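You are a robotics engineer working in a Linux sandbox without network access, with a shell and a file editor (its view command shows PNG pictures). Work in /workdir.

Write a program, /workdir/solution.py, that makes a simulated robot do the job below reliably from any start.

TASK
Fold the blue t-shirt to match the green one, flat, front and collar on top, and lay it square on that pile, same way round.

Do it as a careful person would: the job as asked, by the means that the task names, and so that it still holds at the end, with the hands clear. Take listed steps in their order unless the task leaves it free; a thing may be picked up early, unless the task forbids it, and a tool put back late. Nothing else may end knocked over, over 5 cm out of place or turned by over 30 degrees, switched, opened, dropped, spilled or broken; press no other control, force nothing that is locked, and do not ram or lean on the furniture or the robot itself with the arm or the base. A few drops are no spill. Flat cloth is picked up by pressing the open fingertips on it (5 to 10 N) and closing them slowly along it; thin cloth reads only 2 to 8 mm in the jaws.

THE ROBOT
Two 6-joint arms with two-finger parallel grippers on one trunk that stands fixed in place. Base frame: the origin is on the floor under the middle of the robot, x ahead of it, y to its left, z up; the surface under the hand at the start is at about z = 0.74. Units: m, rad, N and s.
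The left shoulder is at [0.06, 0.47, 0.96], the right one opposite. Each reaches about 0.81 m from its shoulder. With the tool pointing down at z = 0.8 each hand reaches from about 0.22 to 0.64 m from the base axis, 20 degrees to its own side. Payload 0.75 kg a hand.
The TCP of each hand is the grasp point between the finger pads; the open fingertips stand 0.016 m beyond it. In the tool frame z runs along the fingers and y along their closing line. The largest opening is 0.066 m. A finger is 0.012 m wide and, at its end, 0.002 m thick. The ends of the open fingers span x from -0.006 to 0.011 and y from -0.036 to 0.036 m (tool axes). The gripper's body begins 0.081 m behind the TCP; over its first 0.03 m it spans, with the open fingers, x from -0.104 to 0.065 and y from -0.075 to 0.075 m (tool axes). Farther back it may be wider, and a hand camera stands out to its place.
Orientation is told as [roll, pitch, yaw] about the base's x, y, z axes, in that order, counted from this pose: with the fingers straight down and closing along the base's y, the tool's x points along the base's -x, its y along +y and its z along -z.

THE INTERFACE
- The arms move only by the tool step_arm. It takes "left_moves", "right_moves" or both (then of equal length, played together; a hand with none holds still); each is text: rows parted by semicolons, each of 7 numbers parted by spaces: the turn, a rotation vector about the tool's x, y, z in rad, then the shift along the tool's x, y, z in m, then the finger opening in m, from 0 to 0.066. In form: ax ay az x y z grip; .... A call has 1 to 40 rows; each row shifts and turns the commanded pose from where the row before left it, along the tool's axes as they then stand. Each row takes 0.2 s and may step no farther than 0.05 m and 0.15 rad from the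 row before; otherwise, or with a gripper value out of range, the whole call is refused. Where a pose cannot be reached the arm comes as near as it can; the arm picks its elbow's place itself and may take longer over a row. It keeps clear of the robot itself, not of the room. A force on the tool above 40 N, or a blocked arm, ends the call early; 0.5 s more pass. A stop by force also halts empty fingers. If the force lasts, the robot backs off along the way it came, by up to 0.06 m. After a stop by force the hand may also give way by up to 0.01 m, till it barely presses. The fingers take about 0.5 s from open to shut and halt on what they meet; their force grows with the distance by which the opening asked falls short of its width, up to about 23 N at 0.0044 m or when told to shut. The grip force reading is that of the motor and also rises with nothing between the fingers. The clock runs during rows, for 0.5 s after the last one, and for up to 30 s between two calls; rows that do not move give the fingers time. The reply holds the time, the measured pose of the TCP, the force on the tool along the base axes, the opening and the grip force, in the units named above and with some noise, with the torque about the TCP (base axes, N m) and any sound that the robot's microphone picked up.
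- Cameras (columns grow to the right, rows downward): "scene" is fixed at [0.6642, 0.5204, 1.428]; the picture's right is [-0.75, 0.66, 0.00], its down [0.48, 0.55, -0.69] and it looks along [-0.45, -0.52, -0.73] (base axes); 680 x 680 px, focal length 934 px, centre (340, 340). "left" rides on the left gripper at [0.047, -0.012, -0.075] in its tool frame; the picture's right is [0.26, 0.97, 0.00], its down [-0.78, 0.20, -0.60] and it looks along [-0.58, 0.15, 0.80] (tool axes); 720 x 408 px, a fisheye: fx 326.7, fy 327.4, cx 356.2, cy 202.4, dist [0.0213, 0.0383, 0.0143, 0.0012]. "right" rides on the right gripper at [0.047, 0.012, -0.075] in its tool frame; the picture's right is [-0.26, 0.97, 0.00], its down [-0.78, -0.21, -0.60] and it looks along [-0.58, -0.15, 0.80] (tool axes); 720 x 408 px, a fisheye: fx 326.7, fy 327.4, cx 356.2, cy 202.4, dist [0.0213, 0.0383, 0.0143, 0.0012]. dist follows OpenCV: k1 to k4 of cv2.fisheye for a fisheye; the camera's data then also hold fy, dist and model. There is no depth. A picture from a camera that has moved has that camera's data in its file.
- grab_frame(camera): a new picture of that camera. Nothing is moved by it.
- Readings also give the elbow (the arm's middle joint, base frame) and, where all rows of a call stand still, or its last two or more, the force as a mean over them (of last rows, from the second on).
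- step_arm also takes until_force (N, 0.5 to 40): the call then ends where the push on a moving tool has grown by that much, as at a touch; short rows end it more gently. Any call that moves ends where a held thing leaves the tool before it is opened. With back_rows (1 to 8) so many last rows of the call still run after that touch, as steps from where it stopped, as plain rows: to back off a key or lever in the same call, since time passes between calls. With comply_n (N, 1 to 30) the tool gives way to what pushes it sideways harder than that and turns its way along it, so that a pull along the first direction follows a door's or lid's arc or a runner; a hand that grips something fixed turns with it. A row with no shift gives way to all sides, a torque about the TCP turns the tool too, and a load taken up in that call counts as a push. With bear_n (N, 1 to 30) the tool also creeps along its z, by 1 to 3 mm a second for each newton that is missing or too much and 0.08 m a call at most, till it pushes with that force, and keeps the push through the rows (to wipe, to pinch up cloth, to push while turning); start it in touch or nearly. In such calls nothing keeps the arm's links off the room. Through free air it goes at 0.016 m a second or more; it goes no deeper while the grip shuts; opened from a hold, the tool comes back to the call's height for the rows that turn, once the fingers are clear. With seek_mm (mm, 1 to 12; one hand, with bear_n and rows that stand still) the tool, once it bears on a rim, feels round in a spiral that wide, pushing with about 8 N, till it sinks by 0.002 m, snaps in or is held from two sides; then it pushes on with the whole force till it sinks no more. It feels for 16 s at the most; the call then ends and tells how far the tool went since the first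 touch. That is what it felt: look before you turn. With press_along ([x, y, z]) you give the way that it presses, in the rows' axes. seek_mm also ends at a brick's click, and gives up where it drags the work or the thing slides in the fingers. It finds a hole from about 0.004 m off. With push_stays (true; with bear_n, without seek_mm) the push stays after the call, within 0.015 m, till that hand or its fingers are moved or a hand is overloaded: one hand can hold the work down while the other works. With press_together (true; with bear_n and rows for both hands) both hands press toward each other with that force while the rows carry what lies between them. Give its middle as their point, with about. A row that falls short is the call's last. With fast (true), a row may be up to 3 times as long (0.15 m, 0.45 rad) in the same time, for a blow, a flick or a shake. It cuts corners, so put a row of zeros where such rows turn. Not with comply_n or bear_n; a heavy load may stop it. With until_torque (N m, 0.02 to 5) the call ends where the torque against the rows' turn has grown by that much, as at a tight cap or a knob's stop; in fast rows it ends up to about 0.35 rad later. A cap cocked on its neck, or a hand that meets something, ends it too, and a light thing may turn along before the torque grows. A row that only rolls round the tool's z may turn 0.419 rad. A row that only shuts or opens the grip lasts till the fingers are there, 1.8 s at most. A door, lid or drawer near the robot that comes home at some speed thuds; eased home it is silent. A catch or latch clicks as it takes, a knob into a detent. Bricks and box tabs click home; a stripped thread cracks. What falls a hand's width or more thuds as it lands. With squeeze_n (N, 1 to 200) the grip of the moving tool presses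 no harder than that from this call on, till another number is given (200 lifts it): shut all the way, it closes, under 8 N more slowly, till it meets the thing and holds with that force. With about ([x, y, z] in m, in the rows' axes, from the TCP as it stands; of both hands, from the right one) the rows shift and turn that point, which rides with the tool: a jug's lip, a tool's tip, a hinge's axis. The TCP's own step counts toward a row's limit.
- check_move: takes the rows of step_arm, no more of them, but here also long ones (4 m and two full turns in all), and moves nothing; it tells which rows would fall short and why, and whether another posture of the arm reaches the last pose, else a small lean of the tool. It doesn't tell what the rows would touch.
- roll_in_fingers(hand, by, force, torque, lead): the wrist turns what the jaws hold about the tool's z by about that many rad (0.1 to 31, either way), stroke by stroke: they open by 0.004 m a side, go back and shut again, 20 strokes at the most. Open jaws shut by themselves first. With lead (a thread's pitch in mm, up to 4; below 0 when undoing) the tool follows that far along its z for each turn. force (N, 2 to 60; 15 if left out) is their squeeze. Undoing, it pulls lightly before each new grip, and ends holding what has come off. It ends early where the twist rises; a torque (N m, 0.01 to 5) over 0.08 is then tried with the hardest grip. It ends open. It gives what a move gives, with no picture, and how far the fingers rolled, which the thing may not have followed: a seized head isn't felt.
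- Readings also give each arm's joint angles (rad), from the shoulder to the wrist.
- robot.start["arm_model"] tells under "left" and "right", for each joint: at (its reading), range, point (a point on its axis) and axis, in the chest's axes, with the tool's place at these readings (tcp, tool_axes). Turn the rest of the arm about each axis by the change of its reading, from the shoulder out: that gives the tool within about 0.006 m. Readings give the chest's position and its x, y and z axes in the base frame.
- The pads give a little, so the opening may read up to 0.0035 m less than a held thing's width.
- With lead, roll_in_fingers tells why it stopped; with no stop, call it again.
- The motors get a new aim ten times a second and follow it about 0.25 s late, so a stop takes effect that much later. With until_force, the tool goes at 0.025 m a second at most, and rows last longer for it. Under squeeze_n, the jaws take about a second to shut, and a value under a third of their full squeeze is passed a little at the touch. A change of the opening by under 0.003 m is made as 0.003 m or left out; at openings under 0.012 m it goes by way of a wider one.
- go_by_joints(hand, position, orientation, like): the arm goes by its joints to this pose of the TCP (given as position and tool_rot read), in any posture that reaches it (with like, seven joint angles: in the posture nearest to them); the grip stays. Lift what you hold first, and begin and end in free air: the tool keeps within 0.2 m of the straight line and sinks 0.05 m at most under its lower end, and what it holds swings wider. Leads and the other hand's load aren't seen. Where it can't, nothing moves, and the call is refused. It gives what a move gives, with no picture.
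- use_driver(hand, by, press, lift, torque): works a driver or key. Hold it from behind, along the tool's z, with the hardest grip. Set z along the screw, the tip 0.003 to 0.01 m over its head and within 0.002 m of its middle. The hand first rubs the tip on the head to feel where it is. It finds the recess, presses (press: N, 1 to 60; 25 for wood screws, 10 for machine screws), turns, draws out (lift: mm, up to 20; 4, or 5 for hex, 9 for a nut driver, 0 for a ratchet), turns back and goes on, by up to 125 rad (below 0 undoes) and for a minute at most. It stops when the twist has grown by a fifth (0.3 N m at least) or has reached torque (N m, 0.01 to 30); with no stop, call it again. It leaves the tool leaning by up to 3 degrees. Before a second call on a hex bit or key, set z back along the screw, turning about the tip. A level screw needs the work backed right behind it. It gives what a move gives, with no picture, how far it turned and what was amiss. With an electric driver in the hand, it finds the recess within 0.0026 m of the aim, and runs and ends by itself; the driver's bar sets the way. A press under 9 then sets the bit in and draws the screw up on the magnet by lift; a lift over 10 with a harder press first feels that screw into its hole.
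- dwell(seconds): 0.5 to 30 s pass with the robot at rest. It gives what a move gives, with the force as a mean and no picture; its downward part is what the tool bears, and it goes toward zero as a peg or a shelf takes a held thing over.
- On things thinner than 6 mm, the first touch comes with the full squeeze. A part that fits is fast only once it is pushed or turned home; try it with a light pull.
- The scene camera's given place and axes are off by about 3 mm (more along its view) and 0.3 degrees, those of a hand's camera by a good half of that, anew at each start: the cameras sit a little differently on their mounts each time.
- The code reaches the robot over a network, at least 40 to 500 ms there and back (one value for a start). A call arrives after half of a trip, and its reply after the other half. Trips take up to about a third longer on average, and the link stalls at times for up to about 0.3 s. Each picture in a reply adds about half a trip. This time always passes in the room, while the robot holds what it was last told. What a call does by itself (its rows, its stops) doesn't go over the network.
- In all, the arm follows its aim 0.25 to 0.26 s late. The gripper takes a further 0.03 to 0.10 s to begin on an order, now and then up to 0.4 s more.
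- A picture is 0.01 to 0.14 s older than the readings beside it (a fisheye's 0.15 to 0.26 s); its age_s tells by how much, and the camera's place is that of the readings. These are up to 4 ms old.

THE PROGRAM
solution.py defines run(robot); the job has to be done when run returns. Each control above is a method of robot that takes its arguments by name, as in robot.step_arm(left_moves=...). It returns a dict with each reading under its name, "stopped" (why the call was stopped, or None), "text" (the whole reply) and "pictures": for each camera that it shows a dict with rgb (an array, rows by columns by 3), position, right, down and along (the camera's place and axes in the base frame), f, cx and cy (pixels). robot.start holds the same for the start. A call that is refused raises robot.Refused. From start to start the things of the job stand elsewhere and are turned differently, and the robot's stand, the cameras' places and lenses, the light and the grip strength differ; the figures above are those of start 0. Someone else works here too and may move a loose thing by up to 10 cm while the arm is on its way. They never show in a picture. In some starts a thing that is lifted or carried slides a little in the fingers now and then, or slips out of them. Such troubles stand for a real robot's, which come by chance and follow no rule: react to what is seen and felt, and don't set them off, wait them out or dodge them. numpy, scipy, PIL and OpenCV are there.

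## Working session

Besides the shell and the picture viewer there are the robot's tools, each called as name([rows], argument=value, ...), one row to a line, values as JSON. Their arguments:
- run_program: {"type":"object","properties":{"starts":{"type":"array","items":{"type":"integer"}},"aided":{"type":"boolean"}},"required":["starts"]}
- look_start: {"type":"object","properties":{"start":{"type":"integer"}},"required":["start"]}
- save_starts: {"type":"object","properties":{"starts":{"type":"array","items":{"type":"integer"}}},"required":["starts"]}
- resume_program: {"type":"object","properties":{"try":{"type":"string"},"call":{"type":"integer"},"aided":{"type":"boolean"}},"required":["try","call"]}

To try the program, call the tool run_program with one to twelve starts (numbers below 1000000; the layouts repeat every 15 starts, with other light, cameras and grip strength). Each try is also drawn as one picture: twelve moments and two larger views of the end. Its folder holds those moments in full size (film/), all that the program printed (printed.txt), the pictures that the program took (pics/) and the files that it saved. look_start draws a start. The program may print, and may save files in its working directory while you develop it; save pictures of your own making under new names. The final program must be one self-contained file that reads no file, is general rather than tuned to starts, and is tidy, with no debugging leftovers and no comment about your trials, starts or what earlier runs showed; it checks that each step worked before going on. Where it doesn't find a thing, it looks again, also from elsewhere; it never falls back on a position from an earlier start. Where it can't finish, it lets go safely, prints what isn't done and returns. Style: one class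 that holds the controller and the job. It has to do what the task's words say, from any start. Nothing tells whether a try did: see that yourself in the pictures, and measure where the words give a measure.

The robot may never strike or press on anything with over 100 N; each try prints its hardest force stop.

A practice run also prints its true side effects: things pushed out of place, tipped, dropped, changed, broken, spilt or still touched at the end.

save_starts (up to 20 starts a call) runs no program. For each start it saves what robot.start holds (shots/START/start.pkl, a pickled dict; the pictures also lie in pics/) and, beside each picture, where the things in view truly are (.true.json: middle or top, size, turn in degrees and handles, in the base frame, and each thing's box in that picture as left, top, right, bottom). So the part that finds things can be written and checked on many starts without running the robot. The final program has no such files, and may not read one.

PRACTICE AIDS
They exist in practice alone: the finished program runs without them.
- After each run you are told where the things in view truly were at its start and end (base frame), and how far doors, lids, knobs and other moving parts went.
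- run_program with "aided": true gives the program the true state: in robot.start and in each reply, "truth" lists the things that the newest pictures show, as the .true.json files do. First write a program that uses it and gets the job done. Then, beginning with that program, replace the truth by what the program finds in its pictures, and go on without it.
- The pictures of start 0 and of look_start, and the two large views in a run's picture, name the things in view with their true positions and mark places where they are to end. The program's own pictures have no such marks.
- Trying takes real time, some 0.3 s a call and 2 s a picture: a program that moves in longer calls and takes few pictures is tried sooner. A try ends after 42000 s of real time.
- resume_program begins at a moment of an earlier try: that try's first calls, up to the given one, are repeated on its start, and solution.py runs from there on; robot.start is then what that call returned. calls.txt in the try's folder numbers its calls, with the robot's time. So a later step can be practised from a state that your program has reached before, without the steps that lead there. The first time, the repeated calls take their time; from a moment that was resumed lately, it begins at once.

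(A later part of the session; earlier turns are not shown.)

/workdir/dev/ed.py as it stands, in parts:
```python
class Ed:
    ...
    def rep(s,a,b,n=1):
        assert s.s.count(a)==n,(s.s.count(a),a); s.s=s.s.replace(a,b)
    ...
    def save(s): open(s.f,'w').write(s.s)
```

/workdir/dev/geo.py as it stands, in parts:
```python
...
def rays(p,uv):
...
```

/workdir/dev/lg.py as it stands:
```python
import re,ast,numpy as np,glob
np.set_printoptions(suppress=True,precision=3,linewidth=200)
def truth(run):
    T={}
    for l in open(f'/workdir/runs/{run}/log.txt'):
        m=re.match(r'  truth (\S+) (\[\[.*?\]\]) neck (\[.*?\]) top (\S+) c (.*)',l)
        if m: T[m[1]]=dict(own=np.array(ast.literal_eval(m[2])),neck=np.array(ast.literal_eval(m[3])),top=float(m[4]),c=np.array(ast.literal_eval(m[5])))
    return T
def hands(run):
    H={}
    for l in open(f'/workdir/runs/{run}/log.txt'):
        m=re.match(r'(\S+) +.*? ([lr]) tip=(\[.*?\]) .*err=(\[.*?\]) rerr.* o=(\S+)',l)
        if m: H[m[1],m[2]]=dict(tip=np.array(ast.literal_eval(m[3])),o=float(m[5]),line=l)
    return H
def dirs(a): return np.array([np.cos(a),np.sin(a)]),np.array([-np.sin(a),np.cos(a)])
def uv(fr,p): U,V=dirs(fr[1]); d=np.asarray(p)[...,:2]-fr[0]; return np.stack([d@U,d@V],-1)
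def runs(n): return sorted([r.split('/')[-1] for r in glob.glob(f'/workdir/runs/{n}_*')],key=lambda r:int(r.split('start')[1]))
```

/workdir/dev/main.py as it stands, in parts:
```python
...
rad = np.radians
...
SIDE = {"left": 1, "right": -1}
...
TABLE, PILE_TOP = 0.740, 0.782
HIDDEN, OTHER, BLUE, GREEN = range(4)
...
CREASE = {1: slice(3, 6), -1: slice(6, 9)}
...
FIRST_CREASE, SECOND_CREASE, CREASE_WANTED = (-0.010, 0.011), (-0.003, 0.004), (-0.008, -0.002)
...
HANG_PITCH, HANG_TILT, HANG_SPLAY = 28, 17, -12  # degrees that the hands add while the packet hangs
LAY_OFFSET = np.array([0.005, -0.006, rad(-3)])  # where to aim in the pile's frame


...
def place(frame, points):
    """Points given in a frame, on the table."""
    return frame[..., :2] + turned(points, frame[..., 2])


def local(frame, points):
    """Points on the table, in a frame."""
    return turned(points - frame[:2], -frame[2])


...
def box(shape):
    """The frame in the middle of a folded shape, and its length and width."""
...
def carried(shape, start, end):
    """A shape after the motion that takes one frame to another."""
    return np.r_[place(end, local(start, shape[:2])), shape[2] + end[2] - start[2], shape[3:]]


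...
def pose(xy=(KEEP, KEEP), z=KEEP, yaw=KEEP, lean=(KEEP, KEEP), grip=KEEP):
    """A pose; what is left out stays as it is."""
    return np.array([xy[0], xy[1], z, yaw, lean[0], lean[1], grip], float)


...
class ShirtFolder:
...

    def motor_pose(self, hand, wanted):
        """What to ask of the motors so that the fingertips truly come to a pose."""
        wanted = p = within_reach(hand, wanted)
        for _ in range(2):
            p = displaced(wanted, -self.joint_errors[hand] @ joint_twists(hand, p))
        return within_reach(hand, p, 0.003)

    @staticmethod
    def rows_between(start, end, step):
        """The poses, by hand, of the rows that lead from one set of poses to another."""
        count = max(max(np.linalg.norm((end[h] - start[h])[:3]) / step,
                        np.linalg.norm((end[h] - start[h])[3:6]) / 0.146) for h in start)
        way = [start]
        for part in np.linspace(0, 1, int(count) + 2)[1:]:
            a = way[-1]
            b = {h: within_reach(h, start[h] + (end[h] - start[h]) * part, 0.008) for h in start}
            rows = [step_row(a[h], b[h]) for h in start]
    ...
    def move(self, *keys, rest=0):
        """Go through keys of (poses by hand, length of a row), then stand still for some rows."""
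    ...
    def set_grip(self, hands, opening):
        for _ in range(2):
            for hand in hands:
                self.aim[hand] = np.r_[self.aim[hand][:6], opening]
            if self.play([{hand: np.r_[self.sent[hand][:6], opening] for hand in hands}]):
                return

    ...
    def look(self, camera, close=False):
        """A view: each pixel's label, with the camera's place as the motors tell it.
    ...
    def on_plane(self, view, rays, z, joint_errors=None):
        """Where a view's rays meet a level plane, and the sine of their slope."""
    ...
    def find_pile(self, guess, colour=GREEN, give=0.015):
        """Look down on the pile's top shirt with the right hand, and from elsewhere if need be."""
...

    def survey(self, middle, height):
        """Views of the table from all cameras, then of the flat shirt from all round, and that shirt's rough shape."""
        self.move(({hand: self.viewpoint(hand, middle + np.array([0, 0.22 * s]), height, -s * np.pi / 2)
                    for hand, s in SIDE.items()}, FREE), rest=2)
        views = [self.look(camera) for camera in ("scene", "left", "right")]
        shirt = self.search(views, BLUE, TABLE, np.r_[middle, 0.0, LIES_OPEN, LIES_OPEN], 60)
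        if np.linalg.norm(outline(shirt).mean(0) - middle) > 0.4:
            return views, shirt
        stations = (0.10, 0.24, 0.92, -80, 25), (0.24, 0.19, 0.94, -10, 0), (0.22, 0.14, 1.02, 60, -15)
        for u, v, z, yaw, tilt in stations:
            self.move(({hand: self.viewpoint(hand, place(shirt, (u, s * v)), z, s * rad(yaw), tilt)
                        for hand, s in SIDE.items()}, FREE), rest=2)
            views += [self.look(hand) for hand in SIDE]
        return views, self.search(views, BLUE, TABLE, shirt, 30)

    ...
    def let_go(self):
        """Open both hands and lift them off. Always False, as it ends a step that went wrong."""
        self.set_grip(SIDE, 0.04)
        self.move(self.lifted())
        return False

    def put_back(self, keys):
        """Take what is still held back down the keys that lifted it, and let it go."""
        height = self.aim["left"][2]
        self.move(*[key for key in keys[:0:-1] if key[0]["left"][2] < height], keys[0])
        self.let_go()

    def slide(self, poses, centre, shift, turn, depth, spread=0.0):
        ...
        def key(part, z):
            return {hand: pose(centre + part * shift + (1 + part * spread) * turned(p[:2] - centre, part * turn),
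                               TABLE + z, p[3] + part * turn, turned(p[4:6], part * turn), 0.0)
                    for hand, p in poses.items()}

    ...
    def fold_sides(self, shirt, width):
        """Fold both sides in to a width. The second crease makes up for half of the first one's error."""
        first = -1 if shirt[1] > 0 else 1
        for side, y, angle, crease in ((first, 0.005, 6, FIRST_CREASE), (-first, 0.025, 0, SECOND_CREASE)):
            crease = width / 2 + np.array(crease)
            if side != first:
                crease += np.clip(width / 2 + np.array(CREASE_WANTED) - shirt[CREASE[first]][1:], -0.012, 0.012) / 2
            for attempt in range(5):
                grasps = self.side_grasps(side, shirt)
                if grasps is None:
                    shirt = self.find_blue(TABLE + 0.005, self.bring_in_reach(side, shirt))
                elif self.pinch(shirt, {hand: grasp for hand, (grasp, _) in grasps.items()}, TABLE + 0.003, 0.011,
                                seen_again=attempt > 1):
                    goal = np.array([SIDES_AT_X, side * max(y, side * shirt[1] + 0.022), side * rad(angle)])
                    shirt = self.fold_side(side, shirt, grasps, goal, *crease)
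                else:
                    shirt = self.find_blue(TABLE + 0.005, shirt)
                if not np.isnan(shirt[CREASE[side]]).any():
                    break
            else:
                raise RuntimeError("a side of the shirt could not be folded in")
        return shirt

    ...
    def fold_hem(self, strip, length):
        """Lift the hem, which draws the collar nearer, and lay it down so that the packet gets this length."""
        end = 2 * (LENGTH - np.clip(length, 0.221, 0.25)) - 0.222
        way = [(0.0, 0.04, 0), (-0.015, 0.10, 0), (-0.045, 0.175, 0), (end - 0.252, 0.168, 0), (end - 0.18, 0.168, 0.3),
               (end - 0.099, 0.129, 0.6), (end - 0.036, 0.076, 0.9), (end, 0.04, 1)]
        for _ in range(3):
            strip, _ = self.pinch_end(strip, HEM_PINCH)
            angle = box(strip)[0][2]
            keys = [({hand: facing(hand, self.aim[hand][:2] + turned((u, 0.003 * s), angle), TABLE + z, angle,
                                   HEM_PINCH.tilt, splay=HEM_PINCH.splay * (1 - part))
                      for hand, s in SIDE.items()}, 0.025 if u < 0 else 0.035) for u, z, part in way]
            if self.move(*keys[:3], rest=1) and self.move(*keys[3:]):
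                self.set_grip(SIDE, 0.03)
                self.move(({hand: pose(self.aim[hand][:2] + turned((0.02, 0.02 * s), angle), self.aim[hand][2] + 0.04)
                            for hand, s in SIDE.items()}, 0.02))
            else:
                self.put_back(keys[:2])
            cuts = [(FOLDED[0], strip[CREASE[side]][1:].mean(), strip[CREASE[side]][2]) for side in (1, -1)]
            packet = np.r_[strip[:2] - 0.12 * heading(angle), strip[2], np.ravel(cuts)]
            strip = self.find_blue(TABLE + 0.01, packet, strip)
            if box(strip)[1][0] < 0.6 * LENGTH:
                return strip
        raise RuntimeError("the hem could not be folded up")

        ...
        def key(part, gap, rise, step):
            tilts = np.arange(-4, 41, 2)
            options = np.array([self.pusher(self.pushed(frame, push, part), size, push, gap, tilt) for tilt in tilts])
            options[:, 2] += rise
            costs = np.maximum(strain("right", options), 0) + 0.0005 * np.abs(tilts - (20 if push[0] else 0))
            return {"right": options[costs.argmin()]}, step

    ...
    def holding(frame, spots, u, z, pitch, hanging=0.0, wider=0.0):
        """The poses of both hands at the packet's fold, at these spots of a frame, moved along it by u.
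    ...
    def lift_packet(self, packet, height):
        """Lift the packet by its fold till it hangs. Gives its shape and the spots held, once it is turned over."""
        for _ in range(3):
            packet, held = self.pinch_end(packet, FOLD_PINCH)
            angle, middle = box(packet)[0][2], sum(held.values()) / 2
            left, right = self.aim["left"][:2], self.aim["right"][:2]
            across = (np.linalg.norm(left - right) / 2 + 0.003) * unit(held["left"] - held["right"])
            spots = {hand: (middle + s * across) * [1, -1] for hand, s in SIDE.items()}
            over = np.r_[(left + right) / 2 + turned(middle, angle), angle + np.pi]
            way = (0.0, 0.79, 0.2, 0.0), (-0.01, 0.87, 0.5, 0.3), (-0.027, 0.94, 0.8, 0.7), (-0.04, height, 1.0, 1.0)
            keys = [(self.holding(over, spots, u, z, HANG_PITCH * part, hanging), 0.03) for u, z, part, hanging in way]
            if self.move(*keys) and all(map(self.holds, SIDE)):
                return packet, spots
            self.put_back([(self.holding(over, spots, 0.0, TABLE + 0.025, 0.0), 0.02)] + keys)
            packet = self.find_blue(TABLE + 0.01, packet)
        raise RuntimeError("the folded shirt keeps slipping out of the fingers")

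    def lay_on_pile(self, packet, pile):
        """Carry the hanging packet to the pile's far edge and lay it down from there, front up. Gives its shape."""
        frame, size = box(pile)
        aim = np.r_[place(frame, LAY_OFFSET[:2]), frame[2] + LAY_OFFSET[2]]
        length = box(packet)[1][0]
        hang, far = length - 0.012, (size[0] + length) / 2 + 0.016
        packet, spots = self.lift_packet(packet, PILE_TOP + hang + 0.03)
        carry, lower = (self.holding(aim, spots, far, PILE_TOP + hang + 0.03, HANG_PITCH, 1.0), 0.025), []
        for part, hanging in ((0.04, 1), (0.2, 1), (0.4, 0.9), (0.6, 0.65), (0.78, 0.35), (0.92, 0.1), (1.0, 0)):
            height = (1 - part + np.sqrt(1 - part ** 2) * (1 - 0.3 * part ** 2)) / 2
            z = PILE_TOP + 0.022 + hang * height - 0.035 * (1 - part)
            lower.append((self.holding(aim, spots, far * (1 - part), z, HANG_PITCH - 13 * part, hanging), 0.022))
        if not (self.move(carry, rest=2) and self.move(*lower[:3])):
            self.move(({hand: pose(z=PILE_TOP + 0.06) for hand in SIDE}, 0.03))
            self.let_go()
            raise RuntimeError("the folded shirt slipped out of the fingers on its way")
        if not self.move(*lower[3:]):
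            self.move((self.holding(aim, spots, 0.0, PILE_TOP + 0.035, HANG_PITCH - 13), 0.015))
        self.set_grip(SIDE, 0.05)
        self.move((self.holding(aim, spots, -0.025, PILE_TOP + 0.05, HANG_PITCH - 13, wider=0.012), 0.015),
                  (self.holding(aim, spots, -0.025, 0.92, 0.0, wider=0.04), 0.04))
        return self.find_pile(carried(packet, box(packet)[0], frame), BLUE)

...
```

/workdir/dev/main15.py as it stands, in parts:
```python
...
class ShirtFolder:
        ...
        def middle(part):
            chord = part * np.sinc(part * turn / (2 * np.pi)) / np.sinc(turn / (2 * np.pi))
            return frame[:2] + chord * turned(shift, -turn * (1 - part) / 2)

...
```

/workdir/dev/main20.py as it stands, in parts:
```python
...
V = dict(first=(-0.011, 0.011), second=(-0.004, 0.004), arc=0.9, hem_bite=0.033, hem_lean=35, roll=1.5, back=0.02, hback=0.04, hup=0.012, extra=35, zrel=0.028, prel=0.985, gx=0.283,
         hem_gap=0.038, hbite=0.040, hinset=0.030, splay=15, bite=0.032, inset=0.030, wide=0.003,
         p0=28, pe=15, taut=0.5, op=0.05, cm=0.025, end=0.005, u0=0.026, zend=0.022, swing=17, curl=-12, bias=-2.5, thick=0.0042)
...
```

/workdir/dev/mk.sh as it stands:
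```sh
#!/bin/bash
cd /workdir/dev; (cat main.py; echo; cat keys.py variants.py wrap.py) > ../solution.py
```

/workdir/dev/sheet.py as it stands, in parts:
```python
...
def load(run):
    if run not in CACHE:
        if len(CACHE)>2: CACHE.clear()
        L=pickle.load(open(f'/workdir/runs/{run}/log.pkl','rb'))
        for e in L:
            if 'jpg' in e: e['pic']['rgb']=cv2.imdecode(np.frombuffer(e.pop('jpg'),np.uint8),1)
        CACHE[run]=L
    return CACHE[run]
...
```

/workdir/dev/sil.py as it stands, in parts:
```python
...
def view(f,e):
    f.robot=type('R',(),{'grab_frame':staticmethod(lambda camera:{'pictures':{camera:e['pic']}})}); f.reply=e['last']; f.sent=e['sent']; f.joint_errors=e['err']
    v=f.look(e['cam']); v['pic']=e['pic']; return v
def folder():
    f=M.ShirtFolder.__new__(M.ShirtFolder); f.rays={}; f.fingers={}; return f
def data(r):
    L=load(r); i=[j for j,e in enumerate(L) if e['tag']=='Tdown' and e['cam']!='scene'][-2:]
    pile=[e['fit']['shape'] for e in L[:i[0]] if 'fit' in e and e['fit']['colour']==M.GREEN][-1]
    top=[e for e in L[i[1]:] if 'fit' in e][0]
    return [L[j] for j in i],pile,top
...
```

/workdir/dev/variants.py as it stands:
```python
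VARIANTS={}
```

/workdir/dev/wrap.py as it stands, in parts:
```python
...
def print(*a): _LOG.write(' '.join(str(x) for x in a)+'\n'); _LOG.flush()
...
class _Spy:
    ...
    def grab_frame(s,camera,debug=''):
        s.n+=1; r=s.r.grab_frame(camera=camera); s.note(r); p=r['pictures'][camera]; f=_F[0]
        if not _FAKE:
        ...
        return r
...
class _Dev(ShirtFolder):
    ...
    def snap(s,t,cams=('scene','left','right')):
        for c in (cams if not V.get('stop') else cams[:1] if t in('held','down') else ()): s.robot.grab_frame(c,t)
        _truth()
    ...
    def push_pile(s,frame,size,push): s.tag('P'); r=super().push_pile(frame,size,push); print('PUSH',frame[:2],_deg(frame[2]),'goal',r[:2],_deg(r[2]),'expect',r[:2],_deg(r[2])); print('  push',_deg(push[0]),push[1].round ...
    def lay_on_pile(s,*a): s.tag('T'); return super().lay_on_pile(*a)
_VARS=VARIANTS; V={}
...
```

```bash
cd /workdir/dev; export PYTHONPATH=.:$PYTHONPATH; cat crease.py; python3 crease.py 019 020; grep -n "CREASE\|GRASP\|  [LR]\(press\|shut\|held\|down\)\|truth [LR]\|FIT [LR]\|shift [LR]" ../runs/020_start22/log.txt | cut -c1-330
```

```text
import re,ast,sys,numpy as np
from lg import runs
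import main as M
rows=[]
for n in sys.argv[1:]:
  for r in runs(n):
    L=open(f'/workdir/runs/{r}/log.txt').read().split('\n'); fr=None; ask=None; k=0; shift={}
    for i,l in enumerate(L):
        m=re.match(r'CREASE (\S+) \[(.*?)\]',l)
        if m: side=int(m[1]); ask=np.array(m[2].split(),float)*1000; k+=1; tips={}
        m=re.match(r'GRASP (.*) goal \[(.*?)\]',l)
        if m: goal=np.array(m[2].split(),float); g=ast.literal_eval(m[1])
        m=re.match(r'FIT (\S+) blue .*fr=(\[.*?\]) (\S+) cuts=(\[.*?\])',l)
        if m:
            new=np.r_[ast.literal_eval(m[2]),float(m[3])]; cuts=np.array(eval(m[4],{'nan':np.nan}))
            if ask is not None and m[1] in 'RL' and not np.isnan(cuts[:3] if side>0 else cuts[3:]).any():
                c=cuts[:3] if side>0 else cuts[3:]
                t=re.match(r'  truth \S+ (\[\[.*?\]\]) neck (\[.*?\]) top (\S+) c (.*)',L[i+1]); own,neck,cc=(np.array(ast.literal_eval(t[j])) for j in(1,2,4))
                ga=np.degrees(goal[2]); cuff='left' if side>0 else 'right'
                rows.append([k,int(r.split('start')[1]),side,(goal[0]-fr[0])*1000,side*(goal[1]-fr[1])*1000,side*(ga-fr[2]),c[1]-ask[0],c[2]-ask[1],(new[0]-goal[0])*1000,side*(new[1]-goal[1])*1000,side*(new[2]-ga),side*(g[cuff][1][0]-fr[2]),np.hypot(*g[cuff][1][1:]),int(n)]); ask=None
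            fr=new
R=np.array(rows); np.set_printoptions(suppress=True,linewidth=200,precision=1)
print('k start side dx dy turn | ehem esh | endx endy enda | cuffyaw tilt run')
for k in(1,2):
    A=R[R[:,0]==k]; A=A[np.argsort(A[:,5])]; print(A.round().astype(int))
    for j,nm in((6,'hem'),(7,'sh')):
        X=np.c_[np.ones(len(A)),A[:,3:6]]; b=np.linalg.lstsq(X,A[:,j],rcond=None)[0]; print(nm,'mean',A[:,j].mean().round(1),'sd',A[:,j].std().round(1),b.round(3).tolist(),'res',(A[:,j]-X@b).std().round(1))
k start side dx dy turn | ehem esh | endx endy enda | cuffyaw tilt run
[[  1   2  -1 -29 159 -12  -3  -8  -6  -6   1 -16   0  19]
 [  1  17  -1 -25 164 -12   2  -5  -9  -6   0 -16   0  19]
 [  1  17  -1 -25 163 -12  -1  -5  -7  -6   0 -16   0  20]
 [  1  26  -1 -18 166  -4   8 -16  -4 -18   3 -16  14  20]
 [  1   0  -1 -11 217  -3   8   5 -12 -18   1 -16  26  19]
 [  1  15  -1 -11 217  -3   8  -3  -8 -13   1 -16  26  19]
 [  1  15  -1 -11 216  -2  13  -4  -6 -22   3 -16  26  20]
 [  1  18  -1  16 204   1  11  -4 -13 -12   1 -16  24  20]
 [  1  22  -1  17  77   3   6 -10 -12  -9   1 -16   6  20]
 [  1   9  -1  -7 182   6   0 -17  -6 -18   4 -21  36  19]
 [  1  24  -1  -9 176   6   0  -3  -6 -21   2 -21  36  19]
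 [  1  29  -1   7  51   8   8  -6 -18 -11   0 -16  14  20]
 [  1  21  -1  36 121   8   0  -3 -21  -1  -2 -16  18  20]
 [  1  20   1  11  56  10   4 -11 -12 -30   4 -16  18  20]
 [  1  23  -1  38 184  10 -12  -2 -16 -13   2 -21  34  20]
 [  1  23  -1  37 183  11   0 -17 -11 -14   3 -26  34  19]
 [  1   8  -1  39 177  11   4  -9 -15  -5   0 -21  34  19]
 [  1  12  -1   2  98  12  10 -22  -4 -18   4 -16  30  19]
 [  1  27  -1   0 103  12  12 -19  -6 -24   4 -16  32  20]
 [  1  27  -1   1 103  12  16 -18  -6 -24   4 -16  32  19]
 [  1  19  -1  29  97  18   5  -8 -15 -14   2 -16  38  20]
 [  1   1  -1   9  59  19  12 -11  -8 -19   3 -16  36  19]
 [  1  16  -1  14  64  19   5 -17  -9 -21   4 -16  36  19]
 [  1  16  -1  13  64  19   5 -18 -11 -15   3 -16  36  20]]
hem mean 5.0 sd 6.1 [4.039, -0.178, -0.001, 0.375] res 5.4
sh mean -9.6 sd 6.8 [-11.202, 0.143, 0.025, -0.468] res 5.4
[[  2  21   1  21  29   4 -10   6 -25  -4  -1 -16  10  20]
 [  2   8   1  15  25   6  -7   8 -22 -13   0 -16  14  19]
 [  2  17   1   7  24   6  -9   1 -22 -22   2 -16  16  20]
 [  2  17   1   9  24   6  -3  -3 -25  -9   0 -16  16  19]
 [  2  29   1  18  22   6 -21   7 -29  -2  -2 -16  14  20]
 [  2  22   1  12  22   7  -3 -16 -21 -22   3 -16  16  20]
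 [  2   2   1   6  24   7   7  -6 -19 -30   5 -16  18  19]
 [  2   0   1  12  22   7  -5   9 -21  -6   0 -16  16  19]
 [  2  18   1  13  22   7  -5  -2 -22 -27   3 -16  16  20]
 [  2  15   1   8  22   8  -5   4 -19  -4  -1 -16  18  19]
 [  2  23   1  16  22   8 -10  10 -23 -10   0 -16  16  20]
 [  2  24   1   6  22   8   1  -1 -13 -44   7 -16  18  19]
 [  2  19   1  15  22   8 -10   3 -18  -9   1 -16  16  20]
 [  2  23   1  11  22   9   1  10 -21  -7  -1 -16  18  19]
 [  2  15   1   6  22   9   3  -3 -17 -10   0 -16  20  20]
 [  2   1   1   8  22   9   2 -14 -23 -26   4 -16  20  19]
 [  2  16   1  11  22   9  -1   5 -21 -10   0 -16  20  20]
 [  2  26   1   4  22   9  -2   0 -15  -7   0 -16  22  20]
 [  2  27   1   6  22  10  -2  -1 -20  -4  -1 -16  20  19]
 [  2   9   1   6  22  10  -6  10 -20 -12   0 -16  22  19]
 [  2  12   1   4  22  10  -7  -8 -20 -11   2 -16  22  19]
 [  2  16   1   9  22  10   5   4 -21  -9   0 -16  20  19]
 [  2  27   1   6  22  10   0   4 -21   0  -2 -11  20  20]
 [  2  20  -1  12  22  10   4   2 -27  -8  -1 -16  20  20]]
hem mean -3.5 sd 6.0 [-35.187, -0.637, 1.139, 1.541] res 4.7
sh mean 1.2 sd 6.9 [-31.033, 0.808, 0.545, 1.476] res 6.2
11:  shift R left [2. 4.]
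12:  shift R right [ 3. -2.]
13:  Rpress     c=32 t=57.6 w=290 l tip=[0.275, -0.085, 0.74] rot=[-48, 4, -2] err=[5, -3, 11] F=[-0.2, 2.5, 7.6] o=0.0401
14:  Rpress     c=32 t=57.6 w=290 r tip=[0.597, -0.192, 0.741] rot=[12, 6, 4] err=[2, 5, 12] F=[-5.5, -3.4, 9.4] o=0.0391
15:  truth R [[0.27, -0.095, 0.742], [0.287, 0.238, 0.742], [0.636, 0.304, 0.742], [0.609, -0.197, 0.742]] neck [0.708, 0.047, 0.742] top 0.747 c [[0.636, 0.304, 0.742], [0.287, 0.238, 0.742], [0.27, -0.095, 0.742], [0.609, -0.197, 0.742]]
16:  Rshut      c=35 t=60.5 w=404 l tip=[0.279, -0.085, 0.74] rot=[-48, 5, -2] err=[8, -2, 11] F=[1.4, 1.9, 10.7] o=0.0024
17:  Rshut      c=35 t=60.5 w=404 r tip=[0.597, -0.189, 0.742] rot=[12, 6, 4] err=[2, 7, 13] F=[-10.8, -4.4, 9.3] o=0.0024
18:  truth R [[0.283, -0.085, 0.743], [0.282, 0.218, 0.742], [0.626, 0.283, 0.741], [0.607, -0.188, 0.746]] neck [0.7, 0.027, 0.742] top 0.756 c [[0.626, 0.283, 0.741], [0.282, 0.218, 0.742], [0.269, -0.08, 0.744], [0.625, -0.184, 0.743]]
19:CREASE -1 [0.079 0.101]
20:GRASP {'left': ([0.27, -0.09], [-48.3, 2.7, -3.0], [0.023, 0.143]), 'right': ([0.595, -0.193], [12.5, 5.9, 1.3], [0.331, 0.228])} goal [ 0.283 -0.005 -0.105]
21:  Rheld      c=38 t=64.6 w=508 l tip=[0.291, -0.141, 0.768] rot=[-51, 7, -17] err=[-1, 3, -12] F=[0.9, -4.9, 0.1] o=0.0024
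22:  Rheld      c=38 t=64.6 w=508 r tip=[0.588, -0.244, 0.82] rot=[10, -1, 0] err=[-3, 2, -8] F=[-6.8, -2.7, -1.0] o=0.0024
23:  truth R [[0.296, -0.14, 0.769], [0.3, 0.165, 0.742], [0.654, 0.216, 0.742], [0.599, -0.244, 0.825]] neck [0.712, -0.045, 0.742] top 0.833 c [[0.654, 0.216, 0.742], [0.3, 0.165, 0.742], [0.282, -0.134, 0.767], [0.613, -0.244, 0.812]]
24:  Rheld      c=42 t=70.6 w=622 l tip=[0.308, -0.024, 0.753] rot=[27, 14, -23] err=[-2, 3, -15] F=[2.4, -5.6, -3.8] o=0.0024
25:  Rheld      c=42 t=70.6 w=622 r tip=[0.629, -0.012, 0.769] rot=[-6, 33, 27] err=[0, -2, 1] F=[-5.8, -4.3, 1.9] o=0.0024
26:  truth R [[0.313, -0.029, 0.755], [0.3, 0.165, 0.742], [0.654, 0.216, 0.742], [0.637, -0.013, 0.774]] neck [0.713, -0.044, 0.742] top 0.777 c [[0.654, 0.216, 0.742], [0.3, 0.165, 0.742], [0.279, -0.076, 0.754], [0.694, -0.134, 0.744]]
27:  Rdown      c=45 t=70.6 w=667 l tip=[0.308, -0.024, 0.753] rot=[27, 14, -23] err=[-2, 3, -15] F=[2.4, -5.6, -3.8] o=0.0024
28:  Rdown      c=45 t=70.6 w=667 r tip=[0.629, -0.012, 0.769] rot=[-6, 33, 27] err=[0, -2, 1] F=[-5.8, -4.3, 1.9] o=0.0024
29:  truth R [[0.313, -0.029, 0.755], [0.3, 0.165, 0.742], [0.654, 0.216, 0.742], [0.637, -0.013, 0.774]] neck [0.713, -0.044, 0.742] top 0.776 c [[0.654, 0.216, 0.742], [0.3, 0.165, 0.742], [0.279, -0.076, 0.754], [0.694, -0.134, 0.744]]
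30:FIT R blue 2 1.0 fr=[0.271, 0.004] -6.6 cuts=[nan, nan, nan, 5.0, 85.0, 91.0] t=83.4 w=844 c=53
31:  truth R [[0.303, -0.02, 0.754], [0.3, 0.165, 0.742], [0.654, 0.216, 0.742], [0.633, 0.015, 0.755]] neck [0.713, -0.044, 0.742] top 0.77 c [[0.654, 0.216, 0.742], [0.3, 0.165, 0.742], [0.278, -0.078, 0.752], [0.694, -0.134, 0.743]]
33:  shift L left [1. 4.]
34:  shift L right [ 3. -6.]
35:  Lpress     c=58 t=94.6 w=914 l tip=[0.644, 0.208, 0.741] rot=[-22, 15, -9] err=[2, -6, 12] F=[-4.4, 1.0, 7.9] o=0.0391
36:  Lpress     c=58 t=94.6 w=914 r tip=[0.312, 0.163, 0.746] rot=[49, 22, 22] err=[6, 4, 17] F=[-2.2, -8.5, 10.3] o=0.0405
37:  truth L [[0.303, -0.015, 0.754], [0.303, 0.168, 0.744], [0.656, 0.214, 0.741], [0.633, 0.016, 0.755]] neck [0.713, -0.044, 0.742] top 0.771 c [[0.656, 0.214, 0.741], [0.303, 0.168, 0.744], [0.277, -0.073, 0.753], [0.694, -0.134, 0.744]]
38:  Lshut      c=61 t=97.6 w=1130 l tip=[0.644, 0.204, 0.742] rot=[-22, 15, -9] err=[2, -9, 13] F=[-3.9, 0.7, 9.8] o=0.0024
39:  Lshut      c=61 t=97.6 w=1130 r tip=[0.314, 0.163, 0.747] rot=[48, 22, 23] err=[8, 5, 18] F=[-1.3, -8.6, 8.7] o=0.0024
40:  truth L [[0.301, 0.007, 0.754], [0.314, 0.159, 0.742], [0.652, 0.203, 0.744], [0.624, 0.043, 0.755]] neck [0.704, -0.014, 0.742] top 0.769 c [[0.671, 0.197, 0.744], [0.297, 0.152, 0.746], [0.277, -0.058, 0.748], [0.688, -0.103, 0.743]]
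41:CREASE 1 [0.084 0.093]
42:GRASP {'left': ([0.645, 0.208], [-22.3, 14.8, -6.1], [0.331, 0.228]), 'right': ([0.305, 0.168], [48.4, 19.9, 22.4], [0.025, 0.145])} goal [0.283 0.026 0.   ]
43:  Lheld      c=64 t=101.8 w=1523 l tip=[0.612, 0.243, 0.794] rot=[-16, 4, -2] err=[-2, -5, 1] F=[-9.7, 3.1, -0.4] o=0.002
44:  Lheld      c=64 t=101.8 w=1523 r tip=[0.308, 0.164, 0.762] rot=[55, 10, 24] err=[0, -1, -6] F=[-3.3, -9.0, 1.3] o=0.0024
45:  truth L [[0.302, 0.005, 0.754], [0.308, 0.16, 0.758], [0.62, 0.241, 0.796], [0.626, 0.07, 0.755]] neck [0.712, 0.023, 0.742] top 0.811 c [[0.705, -0.069, 0.743], [0.643, 0.234, 0.781], [0.321, 0.178, 0.754], [0.283, -0.061, 0.749]]
46:  Lheld      c=68 t=108.3 w=2001 l tip=[0.62, -0.016, 0.769] rot=[0, 35, -31] err=[0, 1, 1] F=[-5.3, 4.7, 2.1] o=0.002
47:  Lheld      c=68 t=108.3 w=2001 r tip=[0.309, 0.05, 0.754] rot=[-33, 18, 25] err=[-1, -2, -14] F=[1.8, 6.1, -2.7] o=0.0024
48:  truth L [[0.3, -0.009, 0.754], [0.308, 0.055, 0.754], [0.628, -0.018, 0.769], [0.622, 0.069, 0.753]] neck [0.709, 0.026, 0.742] top 0.783 c [[0.706, -0.066, 0.743], [0.707, 0.098, 0.748], [0.288, 0.1, 0.742], [0.284, -0.076, 0.748]]
49:  Ldown      c=71 t=108.3 w=2161 l tip=[0.62, -0.016, 0.769] rot=[0, 35, -31] err=[0, 1, 1] F=[-5.3, 4.7, 2.1] o=0.002
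50:  Ldown      c=71 t=108.3 w=2161 r tip=[0.309, 0.05, 0.754] rot=[-33, 18, 25] err=[-1, -2, -14] F=[1.8, 6.1, -2.7] o=0.0024
51:  truth L [[0.3, -0.009, 0.754], [0.308, 0.055, 0.754], [0.628, -0.019, 0.769], [0.622, 0.069, 0.753]] neck [0.709, 0.026, 0.742] top 0.783 c [[0.706, -0.066, 0.743], [0.707, 0.098, 0.747], [0.287, 0.099, 0.742], [0.284, -0.076, 0.748]]
52:FIT L blue 2 1.0 fr=[0.262, 0.004] 3.1 cuts=[8.0, 81.0, 77.0, 9.0, 86.0, 96.0] box=[0.491, 0.01] 2.1 [0.442, 0.17] t=126.0 w=2863 c=79
53:  truth L [[0.302, -0.013, 0.754], [0.294, 0.062, 0.755], [0.616, -0.038, 0.768], [0.622, 0.069, 0.753]] neck [0.709, 0.026, 0.742] top 0.771 c [[0.706, -0.066, 0.743], [0.707, 0.098, 0.745], [0.281, 0.095, 0.747], [0.288, -0.081, 0.748]]
```

```bash
cd /workdir/dev; export PYTHONPATH=.:$PYTHONPATH; cat > sil4.py <<'E'
from sil import *
D=pickle.load(open('/tmp/sil.pkl','rb')); Q=[]
for d in D:
    E,pile,top=data(d['r']); fr,size=M.box(pile); f=folder(); q=[]
    for e,s in zip(E,(1,-1)):
        v=view(f,e); m=cv2.morphologyEx((v['labels']==M.BLUE).astype(np.uint8),cv2.MORPH_OPEN,np.ones((5,5)))>0
        spots,slope=f.on_plane(v,f.rays[v['camera']][m],0.787); q.append(M.local(fr,spots)*[1,s]*1000)
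    t=open(f"/workdir/runs/{d['r']}/log.txt").read(); strip=np.array(eval(re.findall(r'FIT [LR] blue .*cuts=(\[.*?\])',t)[-1]))
    d['q']=q; d['asym']=strip[2]-strip[5]
pickle.dump(D,open('/tmp/sil2.pkl','wb'))
E
python3 sil4.py; cat > sil5.py <<'E'
import pickle,numpy as np
np.set_printoptions(precision=2,suppress=True,linewidth=220)
D=pickle.load(open('/tmp/sil2.pkl','rb')); neck=np.array([d['neck'][1] for d in D]); asym=np.array([d['asym'] for d in D]); fin=np.array([(d['fin'][0]-d['fin'][1])/2 for d in D])[:,8:11].mean(1)
def reg(X,y):
    X=np.c_[X,np.ones(len(y))]; p=np.linalg.lstsq(X,y,rcond=None)[0]; return '%.1f %s'%((X@p-y).std()*np.sqrt(len(y)/(len(y)-X.shape[1])),p)
def bins(q,us): return np.nanmean([q[np.abs(q[:,0]-u)<5,1].max(initial=-1e9) if (np.abs(q[:,0]-u)<5).any() else np.nan for u in us])
for nm,fn in {'max%d-%d'%(a,b):(lambda q,a=a,b=b:q[(q[:,0]>a)&(q[:,0]<b),1].max()) for a,b in[(40,130),(60,130),(70,130),(80,130),(90,130),(60,100)]}.items():
    e=np.array([[fn(q) for q in d['q']] for d in D]); b=(e[:,0]-e[:,1])/2; print(nm,b.mean().round(1),b.std().round(1),'fin',reg(b,fin),'neck',reg(np.c_[b,asym],neck),'020',reg(np.c_[b,asym][12:],neck[12:]))
for us in [(65,80,95),(50,60,70,80,90),(60,70,80,90,100),(70,80,90,100),(40,50,60,70,80,90,100),(80,90,100,110)]:
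    e=np.array([[bins(q,us) for q in d['q']] for d in D]); b=(e[:,0]-e[:,1])/2; print(us,b.mean().round(1),b.std().round(1),'fin',reg(b,fin),'neck',reg(np.c_[b,asym],neck),'020',reg(np.c_[b,asym][12:],neck[12:]))
print(np.array([[q[(q[:,1]>60)&(q[:,1]<140),0].max() for q in d['q']] for d in D]).round().T)
E
python3 sil5.py
```

```text
max40-130 8.0 6.9 fin 4.3 [ 0.74 -0.57] neck 12.3 [ 0.95  0.75 -1.51] 020 9.5 [  1.72   0.51 -12.5 ]
max60-130 6.5 7.0 fin 3.9 [0.78 0.32] neck 11.8 [ 1.07  0.8  -0.9 ] 020 7.5 [ 1.58  0.45 -7.96]
max70-130 5.9 7.1 fin 4.3 [0.73 1.11] neck 11.2 [ 1.19  0.88 -0.93] 020 7.6 [ 1.51  0.54 -6.64]
max80-130 5.9 7.2 fin 4.5 [0.68 1.31] neck 10.4 [ 1.27  0.81 -1.46] 020 6.7 [ 1.68  0.51 -7.51]
max90-130 4.8 6.9 fin 4.9 [0.66 2.17] neck 9.3 [ 1.44  0.73 -0.87] 020 7.1 [ 1.76  0.42 -6.18]
max60-100 6.5 7.0 fin 3.9 [0.77 0.32] neck 11.8 [ 1.07  0.8  -0.92] 020 7.6 [ 1.58  0.45 -7.94]
(65, 80, 95) 6.2 6.5 fin 3.9 [0.83 0.19] neck 10.6 [ 1.37  0.82 -2.47] 020 6.2 [ 1.82  0.42 -9.9 ]
(50, 60, 70, 80, 90) 6.9 6.6 fin 4.0 [ 0.81 -0.24] neck 11.7 [ 1.16  0.82 -1.99] 020 7.3 [  1.85   0.44 -12.27]
(60, 70, 80, 90, 100) 5.6 6.6 fin 4.2 [0.79 0.89] neck 11.1 [ 1.26  0.76 -1.05] 020 5.6 [  1.88   0.45 -10.3 ]
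(70, 80, 90, 100) 5.1 6.9 fin 4.6 [0.7  1.75] neck 11.0 [ 1.22  0.75 -0.2 ] 020 5.5 [ 1.84  0.51 -8.68]
(40, 50, 60, 70, 80, 90, 100) 6.4 6.2 fin 3.9 [ 0.87 -0.17] neck 11.5 [ 1.25  0.76 -1.92] 020 6.8 [  2.02   0.46 -13.13]
(80, 90, 100, 110) -0.3 9.8 fin 6.6 [0.19 5.42] neck 13.7 [0.37 0.64 6.22] 020 11.1 [ 1.29  0.07 -0.61]
[[123.  97. 106. 129. 103. 100. 101. 169. 138.  91. 122. 112. 172. 142. 101. 140. 138. 119. 107. 104. 127. 115. 122. 137.]
 [123. 108. 135. 165. 137. 124. 142. 131. 144. 125.  99. 138. 141. 113. 138. 156. 127.  84. 142. 134. 144. 157. 122. 158.]]
```

```bash
cd /workdir/dev; export PYTHONPATH=.:$PYTHONPATH; cat ed.py; cat dry.sh; cat > /tmp/e.py <<'E'
from ed import Ed
e=Ed('main.py')
e.rep('''LAY_OFFSET = np.array([0.005, -0.006, rad(-3)])  # where to aim in the pile's frame
''','''LAY_OFFSET = np.array([0.008, -0.006, rad(-3)])  # where to aim in the pile's frame
ASKEW = 0.007  # with its collar end farther off the pile's middle, the packet is laid anew
''')
e.rep('''        """Fold both sides in to a width. The second crease makes up for half of the first one's error."""''',
'''        """Fold both sides in to a width.

        The second crease makes up for half of the first one's error, but for a narrow shoulder: that
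        would put the collar further off the middle.
        """''')
e.rep('''                crease += np.clip(width / 2 + np.array(CREASE_WANTED) - shirt[CREASE[first]][1:], -0.012, 0.012) / 2
''','''                missing = width / 2 + np.array(CREASE_WANTED) - shirt[CREASE[first]][1:]
                crease += np.clip(missing, -0.012, (0.012, 0.0)) / 2
''')
e.rep('''    def survey(self, middle, height):''','''    def sideways_miss(self, frame):
        """How far left of the pile's frame the packet's collar end lies, as the hands that hold its fold see it."""
        sides = []
        for hand, s in SIDE.items():
            view = self.look(hand)
            cloth = cv2.erode((view["labels"] == BLUE).astype(np.uint8), np.ones((3, 3))) > 0
            u, v = local(frame, self.on_plane(view, self.rays[hand][cloth], PILE_TOP + 0.005)[0]).T
            sides.append(np.max(s * v, where=(np.abs(u - 0.10) < 0.03) & (np.abs(v) < 0.17), initial=0.0))
        return (sides[0] - sides[1]) / 2 if min(sides) > 0.04 else 0.0

    def survey(self, middle, height):''')
s=open('main.py').read() if 0 else None
e.save()
s=open('main.py').read()
a=s.index('    def lay_on_pile(self'); b=s.index('    @staticmethod\n    def lies_square')
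s=s[:a]+'''    def laying(self, aim, spots, hang, far):
        """The keys that take the packet from where it hangs, beyond a frame on the pile, to lying in that frame."""
        keys = [(self.holding(aim, spots, far, PILE_TOP + hang + 0.03, HANG_PITCH, 1.0), 0.025)]
        for part, hanging in ((0.04, 1), (0.2, 1), (0.4, 0.9), (0.6, 0.65), (0.78, 0.35), (0.92, 0.1), (1.0, 0)):
            height = (1 - part + np.sqrt(1 - part ** 2) * (1 - 0.3 * part ** 2)) / 2
            z = PILE_TOP + 0.022 + hang * height - 0.035 * (1 - part)
            keys.append((self.holding(aim, spots, far * (1 - part), z, HANG_PITCH - 13 * part, hanging), 0.022))
        return keys

    def lay_on_pile(self, packet, pile):
        """Lay the packet on the pile, front up, and lift and lay it anew while it comes askew. Gives its shape."""
        frame, size = box(pile)
        aim = np.r_[place(frame, LAY_OFFSET[:2]), frame[2] + LAY_OFFSET[2]]
        length = box(packet)[1][0]
        hang, far = length - 0.012, (size[0] + length) / 2 + 0.016
        packet, spots = self.lift_packet(packet, PILE_TOP + hang + 0.03)
        for attempt in range(3):
            keys = self.laying(aim, spots, hang, far)
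            if not (self.move(keys[0], rest=2) and self.move(*keys[1:4])):
                self.move(({hand: pose(z=PILE_TOP + 0.06) for hand in SIDE}, 0.03))
                self.let_go()
                raise RuntimeError("the folded shirt slipped out of the fingers on its way")
            held = self.move(*keys[4:], rest=1)
            miss = self.sideways_miss(frame) if held and attempt < 2 else 0.0
            if abs(miss) < ASKEW or not self.move(*keys[-2::-1]):
                break
            pivot = np.r_[place(aim, (-0.15, 0.0)), aim[2]]
            aim = carried(aim, pivot, pivot - (0.0, 0.0, miss / 0.25))
        self.put_down(keys[::-1])
        self.set_grip(SIDE, 0.05)
        self.move((self.holding(aim, spots, -0.025, PILE_TOP + 0.05, HANG_PITCH - 13, wider=0.012), 0.015),
                  (self.holding(aim, spots, -0.025, 0.92, 0.0, wider=0.04), 0.04))
        return self.find_pile(carried(packet, box(packet)[0], frame), BLUE)

'''+s[b:]
s=s.replace('''    def put_back(self, keys):
        """Take what is still held back down the keys that lifted it, and let it go."""
        height = self.aim["left"][2]
        self.move(*[key for key in keys[:0:-1] if key[0]["left"][2] < height], keys[0])
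        self.let_go()
''','''    def put_down(self, keys):
        """Take what is still held down those of these rising keys that lie below the hands."""
        below = [key for key in keys if key[0]["left"][2] < self.aim["left"][2]]
        if below:
            self.move(*below[::-1])
''')
s=s.replace('''                self.put_back(keys[:2])
''','''                self.put_down(keys[:2])
                self.let_go()
''').replace('''            self.put_back([(self.holding(over, spots, 0.0, TABLE + 0.025, 0.0), 0.02)] + keys)
''','''            self.put_down([(self.holding(over, spots, 0.0, TABLE + 0.025, 0.0), 0.02)] + keys)
            self.let_go()
''')
open('main.py','w').write(s)
s=open('wrap.py').read()
s=s.replace('''    def lay_on_pile(s,*a)''','''    def sideways_miss(s,fr): r=super().sideways_miss(fr); print('MISS',round(r*1000,1),fr); return r
    def lay_on_pile(s,*a)''')
s=s.replace("""        for c in (cams if not V.get('stop') else cams[:1] if t in('held','down') else ()): s.robot.grab_frame(c,t)""","""        if V.get('lean'): cams=cams if _TAG[0]=='T' and t=='down' else ('right',) if _TAG[0]=='T' and t in('held','shut') else cams[:1] if not t else ()
        for c in (cams if not V.get('stop') else cams[:1] if t in('held','down') else ()): s.robot.grab_frame(c,t)""")
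open('wrap.py','w').write(s)
E
python3 /tmp/e.py; echo "VARIANTS={'all':dict(ASKEW=0.004,lean=1)}" > variants.py; ./mk.sh; ./dry.sh "0 1 2" "3 5 6"; awk 'length>120' main.py
```

```text
class Ed:
    def __init__(s,f): s.f=f; s.s=open(f).read()
    def rep(s,a,b,n=1):
        assert s.s.count(a)==n,(s.s.count(a),a); s.s=s.s.replace(a,b)
    def between(s,a,b,new):
        i=s.s.index(a); j=s.s.index(b,i); s.s=s.s[:i]+new+s.s[j:]
    def save(s): open(s.f,'w').write(s.s)
#!/bin/bash
# dry.sh "starts A" "starts B"
mkdir -p /tmp/f1 /tmp/f2; rm -f /tmp/f?/*
(cd /tmp/f1; timeout 570 python /workdir/dev/fake2.py $1 > out.txt 2>&1 & cd /tmp/f2; timeout 570 python /workdir/dev/fake2.py $2 > out.txt 2>&1; wait)
cat /tmp/f?/out.txt | cut -c1-200; grep -hE "Not done|Traceback|SHORT" /tmp/f?/log.txt
0 time 221 cpu 7
1 time 288 cpu 9
!! 2 t=192.6 jump right [ 0.263 -0.263  0.877] [  30.  -12.  150.   60.   27. -112.]
2 time 220 cpu 6
3 time 231 cpu 8
5 time 243 cpu 8
6 time 226 cpu 7
```

```bash
cd /workdir/dev; cp main.py main22.py; grep -h "MISS" /tmp/f?/log.txt; tail -3 variants.py
```

```text
MISS 0.0 [ 0.444 -0.122  0.329]
MISS 0.0 [ 0.435 -0.187  0.417]
MISS 0.0 [ 0.388 -0.155  0.048]
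MISS 0.0 [ 0.441 -0.149  0.375]
MISS 0.0 [ 0.392 -0.19   0.256]
MISS 0.0 [ 0.405 -0.178  0.343]
VARIANTS={'all':dict(ASKEW=0.004,lean=1)}
```

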